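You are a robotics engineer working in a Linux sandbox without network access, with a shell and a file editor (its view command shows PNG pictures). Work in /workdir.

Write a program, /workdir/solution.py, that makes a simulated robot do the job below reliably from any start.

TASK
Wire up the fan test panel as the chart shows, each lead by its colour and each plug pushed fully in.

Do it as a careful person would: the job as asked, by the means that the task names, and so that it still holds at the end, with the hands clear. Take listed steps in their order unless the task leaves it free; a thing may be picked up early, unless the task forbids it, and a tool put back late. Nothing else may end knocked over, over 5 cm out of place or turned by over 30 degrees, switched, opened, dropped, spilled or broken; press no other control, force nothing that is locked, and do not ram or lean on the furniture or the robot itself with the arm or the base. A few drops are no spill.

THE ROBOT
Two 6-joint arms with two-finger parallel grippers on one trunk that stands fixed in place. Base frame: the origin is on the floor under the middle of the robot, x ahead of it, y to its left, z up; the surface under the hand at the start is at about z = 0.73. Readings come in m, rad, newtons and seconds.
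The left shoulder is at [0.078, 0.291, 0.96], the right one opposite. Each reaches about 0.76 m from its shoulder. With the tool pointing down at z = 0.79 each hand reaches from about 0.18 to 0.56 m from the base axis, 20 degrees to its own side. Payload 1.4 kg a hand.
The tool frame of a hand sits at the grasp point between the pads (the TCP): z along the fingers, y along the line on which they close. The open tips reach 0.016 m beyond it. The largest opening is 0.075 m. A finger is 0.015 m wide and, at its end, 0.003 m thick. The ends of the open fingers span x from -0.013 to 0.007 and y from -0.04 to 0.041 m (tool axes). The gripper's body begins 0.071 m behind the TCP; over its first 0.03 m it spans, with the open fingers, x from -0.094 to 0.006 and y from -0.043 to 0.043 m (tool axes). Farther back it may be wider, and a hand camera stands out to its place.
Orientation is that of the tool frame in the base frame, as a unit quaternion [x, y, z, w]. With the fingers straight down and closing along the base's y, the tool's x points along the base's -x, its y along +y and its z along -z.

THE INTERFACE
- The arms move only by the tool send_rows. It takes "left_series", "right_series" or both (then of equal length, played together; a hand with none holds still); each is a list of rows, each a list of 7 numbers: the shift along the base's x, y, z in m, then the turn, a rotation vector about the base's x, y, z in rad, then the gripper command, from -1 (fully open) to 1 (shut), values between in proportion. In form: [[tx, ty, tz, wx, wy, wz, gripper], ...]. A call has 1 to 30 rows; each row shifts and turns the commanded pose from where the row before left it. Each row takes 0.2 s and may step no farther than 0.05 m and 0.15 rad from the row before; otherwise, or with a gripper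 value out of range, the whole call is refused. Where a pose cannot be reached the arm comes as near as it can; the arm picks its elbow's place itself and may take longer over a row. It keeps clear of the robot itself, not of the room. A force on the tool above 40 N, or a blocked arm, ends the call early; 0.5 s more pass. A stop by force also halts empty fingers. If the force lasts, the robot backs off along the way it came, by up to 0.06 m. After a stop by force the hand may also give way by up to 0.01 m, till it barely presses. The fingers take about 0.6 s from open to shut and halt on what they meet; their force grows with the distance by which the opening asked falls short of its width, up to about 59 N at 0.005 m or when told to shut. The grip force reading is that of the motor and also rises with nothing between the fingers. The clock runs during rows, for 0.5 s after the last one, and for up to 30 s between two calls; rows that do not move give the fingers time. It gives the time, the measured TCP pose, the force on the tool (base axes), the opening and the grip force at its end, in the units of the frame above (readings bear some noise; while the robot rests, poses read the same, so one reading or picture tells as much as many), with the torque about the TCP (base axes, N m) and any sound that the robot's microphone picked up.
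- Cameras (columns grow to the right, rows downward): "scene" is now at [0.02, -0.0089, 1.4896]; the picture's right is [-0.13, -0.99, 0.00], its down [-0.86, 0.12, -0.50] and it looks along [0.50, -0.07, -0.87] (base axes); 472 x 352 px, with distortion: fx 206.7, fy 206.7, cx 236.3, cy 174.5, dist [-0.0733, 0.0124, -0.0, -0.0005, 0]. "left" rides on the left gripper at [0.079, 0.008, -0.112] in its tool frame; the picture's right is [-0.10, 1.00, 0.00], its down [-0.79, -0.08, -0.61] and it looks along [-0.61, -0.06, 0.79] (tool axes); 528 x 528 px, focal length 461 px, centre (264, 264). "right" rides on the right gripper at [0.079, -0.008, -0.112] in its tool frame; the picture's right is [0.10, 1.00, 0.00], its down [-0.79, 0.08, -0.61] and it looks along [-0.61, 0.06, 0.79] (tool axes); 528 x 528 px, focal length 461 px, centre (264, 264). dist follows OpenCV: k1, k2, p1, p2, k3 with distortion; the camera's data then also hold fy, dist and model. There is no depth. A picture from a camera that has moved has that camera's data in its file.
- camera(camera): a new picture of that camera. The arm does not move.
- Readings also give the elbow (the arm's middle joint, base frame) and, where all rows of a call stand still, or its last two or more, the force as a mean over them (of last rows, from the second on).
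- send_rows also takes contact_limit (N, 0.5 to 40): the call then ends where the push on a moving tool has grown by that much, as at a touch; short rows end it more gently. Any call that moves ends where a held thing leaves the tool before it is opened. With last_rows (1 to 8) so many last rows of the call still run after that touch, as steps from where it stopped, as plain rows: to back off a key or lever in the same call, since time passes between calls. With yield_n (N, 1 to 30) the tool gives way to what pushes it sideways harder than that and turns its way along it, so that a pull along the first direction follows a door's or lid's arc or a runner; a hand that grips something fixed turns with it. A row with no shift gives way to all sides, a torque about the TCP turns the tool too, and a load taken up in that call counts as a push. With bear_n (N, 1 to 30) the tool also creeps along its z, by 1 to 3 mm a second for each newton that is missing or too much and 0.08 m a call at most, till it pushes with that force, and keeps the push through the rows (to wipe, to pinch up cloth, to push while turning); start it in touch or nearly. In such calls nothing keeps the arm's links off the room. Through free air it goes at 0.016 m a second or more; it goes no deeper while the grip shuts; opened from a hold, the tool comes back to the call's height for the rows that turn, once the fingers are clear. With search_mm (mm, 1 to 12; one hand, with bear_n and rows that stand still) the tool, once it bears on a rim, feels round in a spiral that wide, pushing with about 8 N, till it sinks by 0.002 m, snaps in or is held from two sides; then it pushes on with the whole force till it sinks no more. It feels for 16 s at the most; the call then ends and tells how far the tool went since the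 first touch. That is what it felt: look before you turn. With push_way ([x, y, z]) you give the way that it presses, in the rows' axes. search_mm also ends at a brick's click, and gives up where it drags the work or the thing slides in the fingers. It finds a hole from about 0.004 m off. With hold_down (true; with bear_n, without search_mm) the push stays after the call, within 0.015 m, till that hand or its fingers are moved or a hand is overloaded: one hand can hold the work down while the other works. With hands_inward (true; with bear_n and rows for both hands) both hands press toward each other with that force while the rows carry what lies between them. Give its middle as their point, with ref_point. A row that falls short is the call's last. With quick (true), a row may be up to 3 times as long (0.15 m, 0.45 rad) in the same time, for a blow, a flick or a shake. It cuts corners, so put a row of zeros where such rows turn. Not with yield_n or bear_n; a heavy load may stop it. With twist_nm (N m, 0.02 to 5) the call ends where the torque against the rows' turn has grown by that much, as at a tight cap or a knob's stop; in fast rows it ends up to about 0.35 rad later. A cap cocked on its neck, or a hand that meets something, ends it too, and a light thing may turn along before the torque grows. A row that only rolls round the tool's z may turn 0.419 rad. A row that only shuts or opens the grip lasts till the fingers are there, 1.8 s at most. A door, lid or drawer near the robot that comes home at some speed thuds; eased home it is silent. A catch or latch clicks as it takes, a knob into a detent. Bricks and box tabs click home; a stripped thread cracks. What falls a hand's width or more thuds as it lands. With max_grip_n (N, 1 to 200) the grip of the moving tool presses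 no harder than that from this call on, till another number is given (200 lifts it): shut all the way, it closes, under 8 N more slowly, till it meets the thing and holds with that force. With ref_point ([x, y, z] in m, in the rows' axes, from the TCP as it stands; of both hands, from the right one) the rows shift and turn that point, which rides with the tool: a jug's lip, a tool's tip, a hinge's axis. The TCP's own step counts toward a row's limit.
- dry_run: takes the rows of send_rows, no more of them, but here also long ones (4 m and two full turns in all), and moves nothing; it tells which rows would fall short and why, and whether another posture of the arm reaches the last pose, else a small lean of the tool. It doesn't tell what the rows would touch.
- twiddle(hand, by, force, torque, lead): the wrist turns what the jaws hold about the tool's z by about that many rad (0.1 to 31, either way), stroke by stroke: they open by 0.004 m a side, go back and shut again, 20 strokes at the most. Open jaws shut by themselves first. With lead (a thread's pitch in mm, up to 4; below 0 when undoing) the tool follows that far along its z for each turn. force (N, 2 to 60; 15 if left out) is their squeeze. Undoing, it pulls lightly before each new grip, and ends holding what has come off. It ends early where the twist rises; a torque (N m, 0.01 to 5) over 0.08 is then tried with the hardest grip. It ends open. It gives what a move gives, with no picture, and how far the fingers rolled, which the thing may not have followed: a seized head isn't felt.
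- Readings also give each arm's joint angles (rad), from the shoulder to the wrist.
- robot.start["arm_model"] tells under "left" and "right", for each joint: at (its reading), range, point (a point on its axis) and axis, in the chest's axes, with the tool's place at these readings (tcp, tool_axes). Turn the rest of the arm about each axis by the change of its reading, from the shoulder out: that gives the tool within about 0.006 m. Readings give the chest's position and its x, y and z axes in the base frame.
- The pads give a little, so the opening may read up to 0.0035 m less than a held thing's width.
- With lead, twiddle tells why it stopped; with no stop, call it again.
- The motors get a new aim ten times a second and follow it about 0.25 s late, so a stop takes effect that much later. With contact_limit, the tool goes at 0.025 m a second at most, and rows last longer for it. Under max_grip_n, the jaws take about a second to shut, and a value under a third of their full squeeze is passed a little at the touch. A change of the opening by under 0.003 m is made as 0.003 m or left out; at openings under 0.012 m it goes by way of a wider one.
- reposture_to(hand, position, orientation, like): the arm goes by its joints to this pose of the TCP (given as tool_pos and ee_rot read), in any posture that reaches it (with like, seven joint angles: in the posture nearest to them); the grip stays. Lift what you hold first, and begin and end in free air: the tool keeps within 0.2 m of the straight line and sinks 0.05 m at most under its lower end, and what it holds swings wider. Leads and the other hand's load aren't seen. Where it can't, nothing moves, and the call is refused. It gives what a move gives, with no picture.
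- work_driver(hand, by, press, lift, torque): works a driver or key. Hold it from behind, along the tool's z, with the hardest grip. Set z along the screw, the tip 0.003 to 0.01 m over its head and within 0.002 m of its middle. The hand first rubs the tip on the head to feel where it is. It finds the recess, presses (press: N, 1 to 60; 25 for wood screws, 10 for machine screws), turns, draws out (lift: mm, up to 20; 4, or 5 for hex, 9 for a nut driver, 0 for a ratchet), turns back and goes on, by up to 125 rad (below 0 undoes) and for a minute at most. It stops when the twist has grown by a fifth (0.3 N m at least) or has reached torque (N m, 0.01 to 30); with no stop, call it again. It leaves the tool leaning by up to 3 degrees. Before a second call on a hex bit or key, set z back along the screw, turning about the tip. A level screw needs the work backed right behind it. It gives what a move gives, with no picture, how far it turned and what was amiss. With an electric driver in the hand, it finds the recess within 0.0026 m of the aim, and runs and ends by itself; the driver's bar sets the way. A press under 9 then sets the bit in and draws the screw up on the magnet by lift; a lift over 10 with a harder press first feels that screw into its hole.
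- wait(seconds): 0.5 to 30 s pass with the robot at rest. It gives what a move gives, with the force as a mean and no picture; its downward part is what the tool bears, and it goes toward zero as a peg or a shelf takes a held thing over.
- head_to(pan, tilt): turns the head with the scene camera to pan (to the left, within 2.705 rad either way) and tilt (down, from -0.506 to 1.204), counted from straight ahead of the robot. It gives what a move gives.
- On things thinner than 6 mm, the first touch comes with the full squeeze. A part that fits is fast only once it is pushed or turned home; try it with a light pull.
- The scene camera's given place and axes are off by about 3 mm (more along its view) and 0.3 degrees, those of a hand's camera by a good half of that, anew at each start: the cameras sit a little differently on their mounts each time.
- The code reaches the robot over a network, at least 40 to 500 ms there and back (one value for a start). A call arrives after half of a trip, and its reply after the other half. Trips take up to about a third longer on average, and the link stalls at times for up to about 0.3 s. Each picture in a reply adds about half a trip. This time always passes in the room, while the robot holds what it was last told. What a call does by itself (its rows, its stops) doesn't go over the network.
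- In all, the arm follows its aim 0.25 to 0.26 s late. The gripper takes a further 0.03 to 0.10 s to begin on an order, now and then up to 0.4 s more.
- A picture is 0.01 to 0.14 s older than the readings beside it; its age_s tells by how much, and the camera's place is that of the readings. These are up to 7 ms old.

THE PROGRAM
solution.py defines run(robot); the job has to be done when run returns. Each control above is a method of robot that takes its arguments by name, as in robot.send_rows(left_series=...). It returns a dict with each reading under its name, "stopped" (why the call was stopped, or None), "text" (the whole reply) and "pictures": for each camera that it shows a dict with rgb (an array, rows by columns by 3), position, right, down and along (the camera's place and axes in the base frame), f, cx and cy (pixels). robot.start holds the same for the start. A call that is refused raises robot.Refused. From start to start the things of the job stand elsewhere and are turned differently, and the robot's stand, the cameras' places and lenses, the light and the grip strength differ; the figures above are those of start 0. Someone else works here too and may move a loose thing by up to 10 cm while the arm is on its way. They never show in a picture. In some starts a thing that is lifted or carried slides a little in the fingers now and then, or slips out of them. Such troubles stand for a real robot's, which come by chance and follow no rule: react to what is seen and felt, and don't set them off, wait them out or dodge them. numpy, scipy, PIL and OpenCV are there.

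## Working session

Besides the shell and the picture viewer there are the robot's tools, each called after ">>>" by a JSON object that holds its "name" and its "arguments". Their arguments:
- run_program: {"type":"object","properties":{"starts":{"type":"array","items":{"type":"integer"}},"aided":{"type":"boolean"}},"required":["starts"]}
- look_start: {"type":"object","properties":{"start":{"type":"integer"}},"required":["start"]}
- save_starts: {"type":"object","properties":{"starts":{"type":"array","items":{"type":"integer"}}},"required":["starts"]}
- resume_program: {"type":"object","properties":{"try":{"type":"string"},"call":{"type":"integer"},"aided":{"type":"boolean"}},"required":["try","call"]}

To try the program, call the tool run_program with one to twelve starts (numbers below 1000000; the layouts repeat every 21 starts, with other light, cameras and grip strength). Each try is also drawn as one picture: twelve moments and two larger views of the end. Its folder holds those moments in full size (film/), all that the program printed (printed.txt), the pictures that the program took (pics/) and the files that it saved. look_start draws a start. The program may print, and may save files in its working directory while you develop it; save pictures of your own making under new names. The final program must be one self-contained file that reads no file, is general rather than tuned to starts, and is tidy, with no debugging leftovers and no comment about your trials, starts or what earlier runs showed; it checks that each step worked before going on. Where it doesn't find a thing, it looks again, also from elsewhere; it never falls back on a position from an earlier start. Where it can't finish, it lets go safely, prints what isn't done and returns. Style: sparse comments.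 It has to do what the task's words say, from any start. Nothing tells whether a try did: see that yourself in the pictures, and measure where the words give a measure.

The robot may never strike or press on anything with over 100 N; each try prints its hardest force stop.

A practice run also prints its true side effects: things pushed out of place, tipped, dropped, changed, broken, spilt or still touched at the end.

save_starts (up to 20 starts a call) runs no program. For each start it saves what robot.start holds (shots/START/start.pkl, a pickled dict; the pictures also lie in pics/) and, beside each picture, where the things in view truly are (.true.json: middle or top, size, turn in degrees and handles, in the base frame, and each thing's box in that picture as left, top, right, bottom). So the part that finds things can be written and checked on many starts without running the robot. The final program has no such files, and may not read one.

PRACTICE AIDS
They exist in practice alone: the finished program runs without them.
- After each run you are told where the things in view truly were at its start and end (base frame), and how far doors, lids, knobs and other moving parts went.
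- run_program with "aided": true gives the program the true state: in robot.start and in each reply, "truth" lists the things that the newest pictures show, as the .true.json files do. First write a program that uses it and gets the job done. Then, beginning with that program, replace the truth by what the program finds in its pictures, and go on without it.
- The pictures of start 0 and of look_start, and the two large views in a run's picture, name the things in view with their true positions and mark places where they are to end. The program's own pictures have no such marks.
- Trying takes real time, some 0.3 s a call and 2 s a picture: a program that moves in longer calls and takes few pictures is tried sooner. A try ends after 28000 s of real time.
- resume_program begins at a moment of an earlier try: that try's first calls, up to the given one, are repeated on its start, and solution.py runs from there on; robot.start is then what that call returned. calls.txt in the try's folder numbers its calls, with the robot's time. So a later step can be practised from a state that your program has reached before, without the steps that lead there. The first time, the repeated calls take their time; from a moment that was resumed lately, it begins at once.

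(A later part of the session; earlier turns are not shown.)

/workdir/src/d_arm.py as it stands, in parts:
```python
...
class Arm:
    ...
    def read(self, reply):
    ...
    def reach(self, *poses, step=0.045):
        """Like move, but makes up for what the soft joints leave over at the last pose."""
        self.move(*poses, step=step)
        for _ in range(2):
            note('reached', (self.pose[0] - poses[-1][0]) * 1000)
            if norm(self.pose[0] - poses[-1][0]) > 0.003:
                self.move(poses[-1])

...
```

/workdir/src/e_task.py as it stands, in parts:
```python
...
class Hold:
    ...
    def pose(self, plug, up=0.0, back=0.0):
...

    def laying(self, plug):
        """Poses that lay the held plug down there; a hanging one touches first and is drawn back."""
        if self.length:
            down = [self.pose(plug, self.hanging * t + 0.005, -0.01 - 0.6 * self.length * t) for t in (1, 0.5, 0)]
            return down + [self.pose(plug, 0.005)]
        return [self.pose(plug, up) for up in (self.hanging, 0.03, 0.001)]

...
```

```bash
cd /workdir && sed -n 420,820p src/e_task.py
```

```text
                    if (arm, pitch, hold.shut.skew) not in useless and hold.fits(straight, self.boxes):
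                        if self.spots(plug, hold, [k]):
                            show(view, plug, straight, tag='cord')
                            return hold, straight
                        useless.add((arm, pitch, hold.shut.skew))
        return None

    def choose_hold(self, view, plug, k, direct):
        """How to take the plug: by the barrel, or by the cord if the barrel is covered. What has failed is varied."""
        tries = self.failures
        covered = cover(view, plug) / (1 + 0.3 * max(self.steps - tries - 1, 0))
        by_cord = tries % 3 != 2 if covered > 1 else tries % 2 == 1 if covered > 0.4 else tries % 3 == 2
        note('PLAN', plug.colour, plug.shoulder * 1000, np.degrees(plug.yaw), NAMES[k], 'by cord' * int(by_cord), 'try', tries, 'cover', covered)
        holds = (Hold(arm, pitch, skew) for skew in SKEWS + (np.pi,)
                 for arm in self.nearest_arms(plug.middle) for pitch in (PITCH, 0.25, 0.0))
        usable = (hold for hold in holds if hold.fits(plug, self.boxes) and self.spots(plug, hold, [k]))
        hold = direct or next(usable, None)
        hold, held = (self.cord_hold(view, plug, k) if by_cord or not hold else None) or (hold, plug)
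        self.tried.append(plug)
        if not hold:
            raise Setback('no hand gets at the plug')
        note('HOLD', hold.arm.side, hold.pitch, hold.skew, hold.length)
        return hold, held

    # Handling

    def pick(self, hold, plug):
        arm = hold.arm
        self.use(arm)
        way = arm.route(hold.pose(plug, 0.065), self.boxes)
        for _ in range(3):
            arm.move(*way, hold.pose(plug, 0.025), grip=hold.opening, settle=1)
            view = self.look(arm)
            fit = refit(view, plug)
            show(view, fit, tag='hover')
            if fit is None:
                raise Setback('the plug is not where it was seen')
            note('hover', fit.score, (fit.shoulder - plug.shoulder) * 1000, np.degrees(wrap(fit.yaw - plug.yaw)), 'tilt', np.degrees(fit.tilt))
            settled = norm(fit.shoulder - plug.shoulder) < 0.007 and norm(fit.way - plug.way) < 0.12
            plug, way = fit, []
            if settled:
                break
        arm.reach(hold.pose(plug, 0.012), hold.pose(plug), step=0.012)
        own = plug.into(*arm.pose)
        arm.set_grip(0)
        arm.held = arm.grasped = Plug(plug.colour, own.shoulder * [1, 0, 1], unit(own.way * [1, 0, 1]))
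        if not 0.0105 < arm.width < 0.0133:
            raise Setback(f'the grip reads {arm.width * 1000:.1f} mm')
        arm.move(*hold.lifting(plug, 0.008, (0.025, 0.012)), step=0.025)
        self.check_held(arm)

    def pinch(self, hold, plug):
        """Takes the cord and draws its plug out from under whatever lies on it."""
        arm = hold.arm
        self.use(arm)
        arm.move(*arm.route(hold.pose(plug, 0.065), self.boxes), hold.pose(plug, 0.03), grip=hold.opening, settle=1)
        view = self.look(arm)
        across = np.arange(-0.014, 0.0141, 0.0005)
        patch = plug.points(mesh(np.linspace(-0.006, 0.006, 5) - hold.length, across, 0))
        own = view.at(view.project(patch), colours(view).of[plug.colour] * view.free)
        profile = gaussian_filter1d(own.mean(0)[:, 0], 3)
        show(view, plug, tag='hover cord')
        note('cord', profile.max(), across[profile.argmax()] * 1000)
        if profile.max() < 0.4:
            raise Setback('the cord is not where it was seen')
        plug = Plug(plug.colour, plug.points(Y * across[np.argmax(profile - 20 * abs(across))]), plug.way)
        arm.reach(hold.pose(plug, 0.012), hold.pose(plug), step=0.012)
        arm.set_grip(0)
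        note('pinched', arm.width * 1000)
        if not 0.0008 < arm.width < 0.006:
            raise Setback(f'the grip on the cord reads {arm.width * 1000:.1f} mm')
        arm.move(*hold.lifting(plug, 0.012, (0.06, 0.04, 0.02)), step=0.02)
        view = self.look(arm)
        show(view, tag='drawn')
        if arm.width < EMPTY or plug.colour in HUES and not at_fingertips(view, plug.colour):
            raise Setback('the cord is not in the fingers')

    def check_held(self, arm, margin=0.15):
        """Looks at the plug in the hand. It counts as slid if another pose fits better by the margin."""
        view = self.look(arm)
        if arm.width < 0.009:
            raise Setback('the plug has left the fingers')
        guess = arm.grasped.out_of(*view.tool)
        # A black plug's outline merges with the socket's dark disc.
        if guess.colour == 'black' and guess.tip[0] > -0.003:
            return view
        fit = fit_plug(view, guess, [0.0012, 0.0005, 0.0012, 0.01, 0.02], False)
        wide = fit_plug(view, guess, [0.003, 0.0005, 0.004, 0.01, 0.12], False)
        note('fits', fit and fit.score, wide and wide.score, wide and (wide.tip - guess.tip) * 1000)
        if wide and wide.score > max(0.5, fit.score + margin if fit else 0):
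            fit, arm.grasped = wide, wide.into(*view.tool)
            note('SLID', (wide.tip - guess.tip) * 1000)
        elif wide and fit and norm(wide.tip - fit.tip) < 0.003:
            fit.score = max(fit.score, wide.score)
        show(view, fit, tag='held')
        if not fit or fit.score < 0.52:
            raise Setback('the plug sits badly in the fingers')
        arm.held = fit.into(*view.tool)
        note('held', arm.held.shoulder * 1000, arm.held.way, 'tip', arm.tip * 1000)
        return view

    def carry(self, arm, goal):
        """Poses that take what the hand holds over the wired leads to above the goal, clear of the sockets."""
        p, R = arm.pose
        start, above = ((np.array([min(p[0], -0.1), p[1], max(p[2], CARRY_Z)]), R) for p, R in ((p, R), goal))
        start = start if arm.reaches(start, margin=0.0) else (p, R)
        return [start] + arm.route(above if arm.reaches(above, margin=0.0) else goal, self.boxes, start)

    def put_down(self, hold, spot):
        poses = hold.shut.laying(spot)
        hold.arm.haul(*self.carry(hold.arm, poses[0]), poses[0])
        hold.arm.move(*poses[1:], step=0.03)
        self.let_go(hold.arm)
        self.places[spot.colour].insert(0, spot)

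    def let_go(self, arm):
        """Opens the fingers and draws them off by the first way that is within reach."""
        p, R = arm.pose
        arm.held, arm.push = None, np.zeros(6)
        arm.send(arm.rows_to(arm.q, grip=OPENING - 0.002) + arm.still(2))
        inward = 0.03 * np.sign(self.calibration.to_panel(arm.chain.points[0], R)[0][1] - p[1])
        for back, aside in ((1, 0), (0, 0), (1, inward)):
            poses = [(p + R @ [0.008, 0, -0.02] * [back, back, 1], R),
                     (np.r_[p[:2] + [-0.02 * back, aside], max(p[2], 0.05) + 0.045], R)]
            if arm.reaches(*poses, margin=0.0):
                return arm.move(*poses, step=0.025)

    def approach(self, arm, k):
        """Ends with the pin just before the socket, the shoulder's backlash taken up the way the push will load it."""
        goal = plug_pose(arm.held, socket(k) + [-0.006, 0, -0.004])
        side = np.sign((self.calibration.to_base(*goal)[0] - arm.chain.points[0])[1])
        return [(goal[0] + [-0.03, 0.005 * side, 0.01], goal[1]), (goal[0] + [-0.008, 0.004 * side, 0], goal[1]), goal]

    def slide_held(self, arm, view, distance):
        """Moves the estimate of the held plug along the line of sight, where the picture tells least."""
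        ray = arm.tip - view.p
        shift = (ray / ray[0] * distance) @ arm.pose[1]
        arm.held, arm.grasped = (Plug(plug.colour, plug.shoulder + shift, plug.way) for plug in (arm.held, arm.grasped))

    def drive(self, arm, k, depth, force, shares=PUSHES[0][1], sway=0.0):
        """Pushes the plug along the socket's axis, rocking it to free a jam. Tells whether it snapped."""
        base, rest = (arm.lead(*plug_pose(arm.held, socket(k) + X * x), arm.q)[0]
                      for x in (depth + FLEX * force, depth))
        rows = [row for n, share in enumerate(shares)
                for row in arm.loaded(base, force, sway * np.sin(n * np.pi / 3), -share * force)]
        return 'snap' in arm.send(rows + arm.loaded(rest, 1.0) + arm.still(1))[1]

    def touch(self, arm, goal):
        """Sets the pin on the face at the goal."""
        aim = goal
        for tolerance in (0.0016, 0.002, 0.0025, 0.004):
            self.check_held(arm)
            if abs((attitude(0, PITCH) @ arm.held.way)[2]) > 0.25:
                raise Setback('the plug has turned in the fingers')
            arm.steer(aim)
            arm.press(TOUCH)
            view = self.check_held(arm)
            note('touch', (arm.tip - goal) * 1000)
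            depth, aside, up = arm.tip - goal
            if min(depth, abs(up)) > 0.0055:
                raise Setback('the pin is not where it seems to be')
            if view.registered and abs(aside) < tolerance:
                arm.slide(goal[2])
                return view
            aim = aim - 0.3 * Y * np.clip(aside, -0.003, 0.003)
            arm.press(0.0)
        raise Setback('the pin cannot be aimed')

    def enter(self, arm, k):
        """Gets the pin into the socket's mouth. Tells whether it has snapped home already."""
        poses = self.approach(arm, k)
        arm.haul(*self.carry(arm, poses[0]), poses[0])
        for offset in ([0, 0], [0, -0.8], [0, 1.5], [1.8, 0], [-1.8, 0], [0, -2.2]):
            arm.move(*self.approach(arm, k)[1:])
            if arm.tip[0] > 0.001:
                note('STUCK', (arm.tip - socket(k)) * 1000)
                return False
            view = self.touch(arm, socket(k) + np.r_[0, offset[0], offset[1] - 0.4] / 1000)
            touched = arm.tip[0]
            snapped = self.drive(arm, k, 0.006, 13)
            note('test', NAMES[k], 'touched', touched * 1000, 'tip', (arm.tip - socket(k)) * 1000, snapped)
            if snapped or arm.tip[0] > min(touched + 0.0035, 0.0065):
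                return snapped
            missed = arm.tip[0] < touched + 0.001
            self.slide_held(arm, view, float(np.clip(0.001 - touched, -0.002, 0.002)))
            if missed:
                self.check_held(arm, 0.0)
        raise Setback('the pin did not find the socket')

    def seat(self, arm, k):
        """Pushes in one way after another till the plug snaps home."""
        for count, push in enumerate(PUSHES):
            snapped = self.drive(arm, k, 0.01, *push)
            off = arm.tip - socket(k)
            note('seat', push[0], 'tip', off * 1000, 'snap' * snapped)
            if snapped or off[0] < 0.003 + 0.0009 * count or norm(off[1:]) > 0.009:
                break
        return snapped

    def press_home(self, arm, k):
        """A plug snaps in a little short of its stop."""
        self.snapped.add(k)
        self.drive(arm, k, 0.01, *PUSHES[0])

    def insert(self, arm, k):
        self.laid = np.array([-0.11, SOCKET_Y[k], AXIS_Z]), k
        snapped = self.enter(arm, k) or self.seat(arm, k)
        note('RESULT', NAMES[k], snapped)
        if not snapped and (arm.tip[0] < 0.007 or norm((arm.tip - socket(k))[1:]) > 0.009):
            raise Setback('the plug did not go in')
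        self.taken.add(k)
        self.steps = 0
        if snapped:
            self.press_home(arm, k)
        self.let_go(arm)
        if not snapped:
            self.inspect([k])

    def inserting_arm(self, k):
        arms = self.nearest_arms(socket(k))
        return next((arm for arm in arms if self.can_insert(arm, k)), arms[0])

    def take_wired(self, arm, k, gap=0.0):
        """Takes hold of a plug that sits in its socket."""
        plug = Plug(self.chart[k], socket(k) - X * gap, X)
        p, R = Hold(arm).pose(plug)
        self.use(arm)
        arm.move(*arm.route((p + [-0.02, 0, 0.045], R), self.boxes), grip=OPENING - 0.002, settle=1)
        self.look(arm)
        arm.reach((p + R @ [0.008, 0, -0.02], R), (p, R), step=0.015)
        own = plug.into(*arm.pose)
        arm.set_grip(0)
        if not 0.0105 < arm.width < 0.0133:
            self.let_go(arm)
            raise Setback('the fingers missed the wired plug')
        arm.held = arm.grasped = Plug(plug.colour, own.shoulder * [1, 0, 1], own.way)

    def pull_out(self, arm, k):
        self.pulls.append(k)
        for force in range(6, 31, 4):
            base = arm.lead(*plug_pose(arm.held, socket(k) + X * (0.011 - FLEX * force)), arm.q)[0]
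            arm.send(arm.loaded(base, -force, 0.0, 0.1 * force) + arm.still(1))
            note('pull', force, 'tip', (arm.tip - socket(k)) * 1000)
            if arm.tip[0] < -0.003 - FLEX * force:
                self.vacate(k)
                arm.move(self.approach(arm, k)[0])
                return self.check_held(arm)
        arm.move(plug_pose(arm.held, socket(k) + X * PIN))
        self.let_go(arm)
        raise Setback('the plug does not come out')

    def vacate(self, k):
        self.taken, self.snapped, self.done = (own - {k} for own in (self.taken, self.snapped, self.done))

    def push_again(self, k, gap):
        """Pushes a sticking plug once more. If that is no help, a cord may be behind it, so it is laid down anew."""
        arm = self.inserting_arm(k)
        self.take_wired(arm, k, gap)
        before = arm.tip[0]
        if self.seat(arm, k) or k in self.snapped and arm.tip[0] < before + 0.002 and gap < 0.0028:
            self.press_home(arm, k)
            self.done.add(k)
        elif self.pulls.count(k) < 4:
            self.pull_out(arm, k)
            raise Setback('the plug does not go home')
        self.let_go(arm)

    def hoist(self, arm, start, landing):
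        note('HOIST', landing.colour, landing.shoulder * 1000)
        arm.haul(*hoisting(arm, start, landing.middle[1]) or hoisting(arm, start, landing.middle[1], 0.0))
        self.places[landing.colour], self.trapped[landing.colour] = [landing], False

    def draw_out(self, colour):
        """Frees a lead's buried loose plug: the wired one is pulled out, lifted high and put back."""
        k, = self.taken.intersection(self.sockets(colour))
        arm, self.tried = self.inserting_arm(k), []
        near = (plug.middle[1] for plug in self.places[colour] if abs(plug.middle[1] - SOCKET_Y[k]) < 0.2)
        start = next(near, SOCKET_Y[k])
        note('DRAW', colour, start * 1000)
        landing = self.landing(colour, start, arm, k)
        if not landing:
            raise Setback('the lead cannot be lifted')
        self.take_wired(arm, k)
        self.pull_out(arm, k)
        self.hoist(arm, start, landing)
        self.insert(arm, k)

    def advance(self, colour):
        """One step with a lead: a plug goes into its socket, or to a place from which it can."""
        view, plugs = self.spot(colour)
        free = self.free_sockets(colour)
        plug, k = self.pairing(plugs, free, lambda plug: 0.5 * min(cover(view, plug), 2) + 0.3 * self.tries_at(plug))
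        if self.laid and self.laid[1] in free:
            laid = ((plug, self.laid[1]) for plug in plugs if norm(plug.middle - self.laid[0]) < 0.05)
            plug, k = next(laid, (plug, k))
        self.trapped.setdefault(colour, any(self.traps(self.chart[m], colour) for m in self.taken))
        direct, self.laid = self.inserting_hold(plug, k, SKEWS), None
        hold, held = self.choose_hold(view, plug, k, direct)
        spot = None if hold is direct else self.handy_spot(plug, hold, k)
        lift = self.trapped[colour] and len(free) == 2 and not hold.length and not hold.shut.skew
        landing = lift and self.landing(colour, plug.middle[1], hold.arm, k)
        (self.pinch if hold.length else self.pick)(hold, held)
        self.places[colour].remove(plug)
        if landing:
            self.hoist(hold.arm, plug.middle[1], landing)
        if spot:
            note('MOVE', colour, NAMES[k], 'by cord' if hold.length else 'by barrel', spot.shoulder * 1000)
            self.put_down(hold, spot)
            self.laid = spot.middle, k
        else:
            self.insert(hold.arm, k)
        self.failures = 0

    def wire(self, colour):
        self.steps = self.failures = 0
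        for _ in range(16):
            free = len(self.free_sockets(colour))
            if not free or self.steps > 8:
                return
            if free == 1 and self.steps >= 6:
                self.attempt(self.draw_out, colour)
                self.steps = self.failures = 0
            else:
                self.steps += 1
                self.attempt(self.advance, colour)

    def recover(self):
        """Lays down whatever a hand holds and lifts the hand."""
        for arm in self.arms:
            p, R = arm.pose
            if arm.grip == 0 and arm.width > EMPTY and p[2] > 0.03:
                for x, own in itertools.product((min(p[0], -0.12), -0.1, p[0], p[0] + 0.04), (R, attitude(0, 0.23))):
                    poses = (np.r_[x, p[1:]], own), (np.r_[x, p[1], 0.021], own)
                    if arm.reaches(*poses, margin=0.0) and clearance(poses[1], OPENING, PANEL) > 0:
                        arm.send(arm.rows(*poses, step=0.03))
                        break
            if arm.held:
                lying = arm.held.out_of(*arm.pose)
                self.places[lying.colour].insert(0, Plug(lying.colour, lying.shoulder, lying.way, 1.0))
            if arm.grip == 0 or arm.pose[0][2] < 0.08:
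                self.let_go(arm)
            arm.held = None

    def attempt(self, step, *arguments):
        """Runs a step; after a setback the hands let go safely."""
        try:
            return step(*arguments)
        except SETBACKS as setback:
            note('SETBACK', setback if isinstance(setback, Setback) else 'FAULT ' + _tb.format_exc())
            self.failures += 1
            if isinstance(setback, Caught) and self.tried:
                self.trapped[self.tried[-1].colour] = True
        with suppress(*SETBACKS):
            self.recover()

    def inspect(self, sockets):
        """Looks at these sockets; a plug that has come out is wired anew, one that stands off is pushed again."""
        gaps, self.done = {}, self.done - set(sockets)
        for k, aside in itertools.product(sockets, (0.02, -0.02, 0.05)):
            if k not in gaps:
                place = socket(k) - 0.04 * X - aside * Y
                view = self.attempt(self.overview, self.nearest_arms(place), place)
                gaps = {**(self.socket_gaps(view, sockets) if view else {}), **gaps}
                show(view, tag='inspect') if view else None  # dev
        for k in sockets:
            if gaps.get(k) == np.inf:
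                self.vacate(k)
            elif k in self.snapped and gaps.get(k, 0) < 0.0018:
                self.done.add(k)
            else:
                note('PUSH AGAIN', NAMES[k], gaps.get(k))
                self.attempt(self.push_again, k, max(gaps.get(k, 0.003), 0))

    def work(self):
        self.find_panel()
        self.calibrate()
        order = self.order()
        note('ORDER', order)
        for _ in range(4):
            for colour in order:
                if self.free_sockets(colour) and self.taken:
                    self.attempt(self.refresh)
                self.wire(colour)
            self.inspect(sorted(self.taken))
            if len(self.done) == len(NAMES):
                break
        for arm in self.arms:
            self.attempt(self.park, arm)
        show(self.head_view(), tag='end')  # dev


def run(robot):
    job = Wiring(robot)
    try:
        job.work()
    except (*SETBACKS, robot.Refused) as setback:
        print('Stopped:', setback)
    missing = [name for k, name in enumerate(NAMES) if k not in job.done]
    print('Not done: ' + ', '.join(missing) if missing else 'All leads are wired.')
```

```bash
cd /workdir && cat src/d_arm.py
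```

```text
DETOURS = (0, 0), (0.03, 0.02), (0.05, 0.05), (0, 0.08), (0.05, 0.12), (-0.04, 0.02), (-0.08, 0.02)


class Setback(Exception):
    """A step did not work; the hand lets go safely and the plug is tried anew."""


class Caught(Setback):
    """The carried lead hangs on something."""


# A picture that defeats the fitting is a setback like any other.
SETBACKS = Setback, ValueError, IndexError, cv2.error


def hand_points(p, R, width):
    """Points on the fingers, the gripper's body and its camera."""
    edge = np.linspace(FINGER, np.roll(FINGER, 1, 0), 6, endpoint=False).reshape(-1, 3) + Y * width / 2
    body = mesh((-0.094, -0.044, 0.006), (-0.043, 0, 0.043), (-0.071, -0.11)).reshape(-1, 3)
    camera = mesh((0.06, 0.1), (-0.03, 0.03), (-0.135, -0.1)).reshape(-1, 3)
    return p + np.r_[edge, edge * [1, -1, 1], body, camera] @ R.T


def clearance(pose, width, boxes):
    points, boxes = hand_points(*pose, width)[:, None], np.array(boxes)
    outside = np.maximum(boxes[:, 0] - points, points - boxes[:, 1])
    return float((np.linalg.norm(np.maximum(outside, 0), axis=2) + np.minimum(outside.max(2), 0)).min())


def between(a, b, count):
    spin = rotvec(b[1] @ a[1].T)
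    return [(a[0] + t * (b[0] - a[0]), turn(t * spin) @ a[1]) for t in np.linspace(0, 1, count + 1)[1:]]


class Arm:
    """One arm, steered by where its tool truly is in the panel's frame.

    aim is what the joints are told, q what they read, push the part of the aim that makes force.
    """

    def __init__(self, robot, side, chain, calibration):
        self.robot, self.side, self.chain, self.calibration = robot, side, chain, calibration
        self.sign = 1 if side == 'left' else -1
        self.mount = np.array(MOUNT[side][0]), turn(MOUNT[side][1])
        self.play, self.swing = 0.0, chain.at[0]
        self.read(robot.start)
        self.aim, self.push, self.grip = self.q, np.zeros(6), GAP
        self.held = self.grasped = None
        self.parked = False

    def read(self, reply):
        q = np.array(reply[self.side + '_joint angles'])[JOINTS]
        tcp, _, jac, _ = self.chain.forward(q)
        error = np.array(reply[self.side + '_tool_pos']) - tcp
        self.q = q + jac[:3].T @ np.linalg.solve(jac[:3] @ jac[:3].T + 0.02 * np.eye(3), error)
        self.width = reply[self.side + '_gripper_width']
        self.force = np.array(reply[self.side + '_force'])
        self.play, self.swing = self.play_at(self.q), self.q[0]

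    def play_at(self, q):
        return float(np.clip(self.play - (q[0] - self.swing) / PLAY, -1, 1))

    @property
    def lag(self):
        return self.aim - self.push - self.q

    def stiction(self, q):
        return np.maximum(STICTION, 0.0016 * abs(self.chain.load(q)))

    @property
    def slack(self):
        return np.array([self.play, np.clip(self.lag[1] / STICTION[1], -1, 1)])

    @property
    def pose(self):
        return self.calibration.pose(self.side, self.q, self.slack)

    def solve(self, p, R, margin=0.05):
        """Joint readings for a true pose; None if it is out of reach."""
        out = self.calibration.to_base(p, R)[0] - self.chain.points[0]
        seed = np.array([-np.arctan2(out[1], out[0]), 0.6, 1.3, 0.3, 1.57, 0.0])
        q = self.calibration.joints(self.side, p, R, seed, np.zeros(2))
        if q is None or (q < self.chain.range[:, 0] + margin).any() or (q > self.chain.range[:, 1] - margin).any():
            return None
        tcp, tool = self.chain.forward(q)[:2]
        camera = tcp + tool @ CAMERA_BACK
        over_stand = camera[2] > 0.93 and norm((camera - self.chain.points[0])[:2]) > 0.125 + margin / 10
        return q if q[2] > 0.2 + 2 * margin and (over_stand or camera[0] > STAND_X + margin / 10) else None

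    def lead(self, p, R, before):
        """Readings and the aim that bring the tool to rest at a pose, leading each joint by its stiction."""
        q = self.solve(p, R, margin=0.0)
        if q is not None:
            way = np.tanh((q - before) / 0.004)
            q = self.calibration.joints(self.side, p, R, q, np.array([self.play_at(q), way[1]]))
        if q is None:
            raise Setback('a pose is out of reach')
        return q, q + self.stiction(q) * way

    def rows_to(self, aim, grip=None, step=0.045):
        (p0, R0), (p1, R1) = self.chain.forward(self.aim)[:2], self.chain.forward(aim)[:2]
        shift, spin = p1 - p0, rotvec(R1 @ R0.T)
        count = int(np.ceil(max(1, norm(shift) / step, norm(spin) / 0.14)))
        self.aim, self.grip, self.parked = aim, self.grip if grip is None else grip, False
        return [[*(shift / count).tolist(), *(spin / count).tolist(), 1 - 2 * self.grip / GAP] for _ in range(count)]

    def still(self, count):
        return [[0.0] * 6 + [1 - 2 * self.grip / GAP] for _ in range(count)]

    def rows(self, *poses, grip=None, step=0.045):
        aims, q = [], self.q
        for pose in poses:
            self.play, self.swing = self.play_at(q), q[0]
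            q, aim = self.lead(*pose, q)
            aims.append(aim)
        self.push = np.zeros(6)
        return [row for aim in aims for row in self.rows_to(aim, grip, step)]

    def resync(self):
        """After a stop or a shortfall the aim is unknown, so it is set to where the arm is."""
        self.aim, self.push = self.q, np.zeros(6)
        p, R = self.chain.forward(self.q)[:2]
        with suppress(self.robot.Refused):
            self.read(self.robot.reposture_to(hand=self.side, position=p.tolist(),
                                              orientation=Rotation.from_matrix(R).as_quat().tolist(),
                                              like=np.insert(self.q, 2, 0).tolist()))

    def take_in(self, reply):
        """Gives what went wrong in a call, if anything."""
        self.read(reply)
        trouble = reply['stopped'] or ('the arm fell short' if 'out of reach' in reply['text'] else None)
        if trouble:
            note('TROUBLE', trouble, [line for line in reply['text'].split('\n') if 'out of reach' in line])
            self.resync()
        return trouble

    def send(self, rows):
        """Gives what went wrong, if anything, and what was heard."""
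        heard = ''
        for k in range(0, len(rows), 30):
            reply = self.robot.send_rows(**{self.side + '_series': rows[k:k + 30]})
            heard += str(reply.get('heard', ''))
            trouble = self.take_in(reply)
            if trouble:
                break
        note('     ', self.side, 'at', self.pose[0] * 1000, 'lag', self.lag * 1000, 'F', self.force, 'w', self.width * 1000, heard)
        return trouble, heard

    def move(self, *poses, grip=None, step=0.045, settle=0):
        trouble, _ = self.send(self.rows(*poses, grip=grip, step=step) + self.still(settle))
        if trouble:
            raise Setback(trouble)

    def reach(self, *poses, step=0.045):
        """Like move, but makes up for what the soft joints leave over at the last pose."""
        self.move(*poses, step=step)
        for _ in range(2):
            note('reached', (self.pose[0] - poses[-1][0]) * 1000)
            if norm(self.pose[0] - poses[-1][0]) > 0.003:
                self.move(poses[-1])

    def haul(self, *poses):
        """Like move, but in stages, and back to where it began if the lead in the hand comes taut."""
        way, done = [self.pose], 1
        for pose in poses:
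            way += between(way[-1], pose, 1 + int(norm(pose[0] - way[-1][0]) / 0.1))
        for k in range(1, len(way)):
            if k == len(way) - 1 or norm(way[k + 1][0] - way[done - 1][0]) > 0.1:
                self.move(*way[done:k + 1], step=0.03)
                done = k + 1
                if abs(self.lag[3:5]).max() > 0.09 or norm(self.force) > 15:
                    self.move(*way[k - 1::-1], step=0.03)
                    raise Caught('the lead is caught')

    def reaches(self, *poses, margin=0.08):
        return all(self.solve(*pose, margin=margin) is not None for pose in poses)

    def set_grip(self, grip):
        self.grip = grip
        self.send(self.still(1))

    def ways(self, start, goal):
        """Ways to the goal: straight, by raised or drawn-back corners, and at last along the joints' own arcs."""
        shoulder = self.calibration.to_panel(self.chain.points[0], np.eye(3))[0]
        for curved, inward, (back, up) in itertools.product((False, True), (0, 0.05), DETOURS):
            ends = [(p + [-back, inward * np.sign(shoulder[1] - p[1]), up], R) if up else (p, R)
                    for p, R in (start, goal)]
            if not curved:
                yield ends * bool(up) + [goal]
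            elif self.reaches(*ends, margin=0.0):
                arc = np.linspace(*(self.solve(*end, margin=0.0) for end in ends), 6)
                yield [self.calibration.pose(self.side, q, np.zeros(2)) for q in arc] + [goal]

    def route(self, goal, boxes, start=None):
        """Poses that lead to the goal and keep the hand off the boxes."""
        start, width = start or self.pose, max(self.width, self.grip)
        least = min(0.012, clearance(start, width, boxes), clearance(goal, width, boxes)) - 0.002
        for poses in self.ways(start, goal):
            path = [pose for a, b in zip([start] + poses, poses)
                    for pose in between(a, b, 2 + int(norm(a[0] - b[0]) / 0.02))]
            clear = all(clearance(pose, width, boxes) > least for pose in path)
            if clear and self.reaches(*poses, *path[2::3], margin=0.0):
                return poses
        raise Setback('no free way for the hand')

    @property
    def tip(self):
        """Where the held plug's pin ends."""
        p, R = self.pose
        return p + R @ self.held.tip

    def tip_jacobian(self):
        _, R, jac, _ = self.chain.forward(self.q)
        return turn(-Z * self.calibration.x[3]) @ (jac[:3] + np.cross(jac[3:].T, R @ self.held.tip).T)

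    def loaded(self, base, ahead, aside=0.0, up=0.0):
        """Rows that make the pin bear with this force, by winding up the soft joints from the base."""
        self.push = np.array([ahead, aside, up]) @ self.tip_jacobian() / STIFFNESS
        return self.rows_to(base + self.push)

    def press(self, force):
        if self.send(self.loaded(self.aim - self.push, force) + self.still(1))[0]:
            raise Setback('stopped in front of the socket')

    def nudge(self, changes):
        """Turns single joints a little, allowing for their stiction."""
        aim, stiction = self.aim.copy(), self.stiction(self.q)
        for j, change in changes.items():
            way = np.sign(change)
            aim[j] = self.q[j] + self.push[j] + change + way * max(0.7 * stiction[j], way * self.lag[j])
        if self.send(self.rows_to(aim))[0] or abs(self.lag[1]) > 0.06:
            raise Setback('stopped in front of the socket')

    def steer(self, goal):
        """In free air, aims the pin so that a press, which bends the wrist, takes it to the goal."""
        joints, tolerance = [4, 1], np.array([0.0006, 0.002])
        for _ in range(4):
            jac, tip = self.tip_jacobian(), self.tip
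            bend = jac[:, 3:5] @ jac[0, 3:5]
            slope = bend[1:] / bend[0]
            error = (goal - tip)[1:] + slope * tip[0]
            note('steer', (tip - goal) * 1000, 'error', error * 1000)
            if (abs(error) < tolerance).all():
                return
            changes = np.linalg.solve(jac[1:, joints] - np.outer(slope, jac[0, joints]), error)
            self.nudge({j: change for j, change, off in zip(joints, changes, abs(error) >= tolerance) if off})

    def slide(self, height):
        """Draws the touching pin up or down the face till it is at that height or sinks in."""
        start = self.tip
        way = np.sign(height - start[2])
        for _ in range(6):
            note('slide', self.tip[0] * 1000, (self.tip[2] - height) * 1000)
            if way * (height - self.tip[2]) < 0.001 or self.tip[0] > start[0] + 0.0015:
                return
            self.nudge({1: way * 0.002 / self.tip_jacobian()[2, 1]})

    def shoot(self):
        picture = self.robot.camera(camera=self.side)['pictures'][self.side]
        read = View(picture)
        R = Rotation.from_matrix(read.R @ turn(MOUNT[self.side][1]).T).as_matrix()
        q = self.chain.inverse(read.p - R @ MOUNT[self.side][0], R, self.q)
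        self.q = self.q if q is None else q
        return picture, self.width, self.q, self.slack

    def look(self, lettering, shot=None):
        """A view from the hand; the panel in it corrects the calibration."""
        picture, width, q, slack = shot or self.shoot()
        prior = self.calibration.expect(self.side, q, slack)
        p, R = self.calibration.pose(self.side, q, slack)
        view = View(picture, p + R @ self.mount[0], R @ self.mount[1])
        view.tool = p, R
        view.mask_fingers(width)
        result = register(view, prior, lettering)
        if result:
            self.calibration.update(*result)
        note(self.side, 'look', result and np.r_[result[0][:3] * 1000, np.degrees(result[0][3:])], 'at', view.tool[0] * 1000)
        return view
```

```bash
cd /workdir && rm -rf src_v9 && cp -r src src_v9 && python3 - <<'E'
s=open('src/e_task.py').read()
old="arm.reach(hold.pose(plug, 0.012), hold.pose(plug), step=0.012)"
print(s.count(old))
s=s.replace(old,"arm.reach(*hold.descent(plug), step=0.012)")
s=s.replace('''    def laying(self, plug):
''','''    def descent(self, plug):
        """The last poses down to the plug, slow where the fingertips come near the table."""
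        return [self.pose(plug, up) for up in (0.012, 0.004, 0)]

    def laying(self, plug):
''',1)
open('src/e_task.py','w').write(s)
E
python3 build.py && python3 undefined.py; diff -r src src_v9; cat sm.sh; ls runs | tail -3
```

```text
2
2063 lines
undefined set()
unknown attrs set()
unused {'__getattr__'}
diff -r src/e_task.py src_v9/e_task.py
48,51d47
<     def descent(self, plug):
<         """The last poses down to the plug, slow where the fingertips come near the table."""
<         return [self.pose(plug, up) for up in (0.012, 0.004, 0)]
< 
466c462
<         arm.reach(*hold.descent(plug), step=0.012)
---
>         arm.reach(hold.pose(plug, 0.012), hold.pose(plug), step=0.012)
490c486
<         arm.reach(*hold.descent(plug), step=0.012)
---
>         arm.reach(hold.pose(plug, 0.012), hold.pose(plug), step=0.012)
python3 summ.py ${N:-60} "$@" 2>&1 | sed -e 's/the plug is not where it was seen/notseen/g; s/no hand gets at the plug/nohand/g; s/the grip on the cord reads/cordgrip/g; s/the grip reads/grip/g; s/, /,/g; s/stopped in row [0-9]* (\([lr]\)[^|]*force[^|!]*/FORCE\1/g'
032_start232
032_start238
032_start241
```

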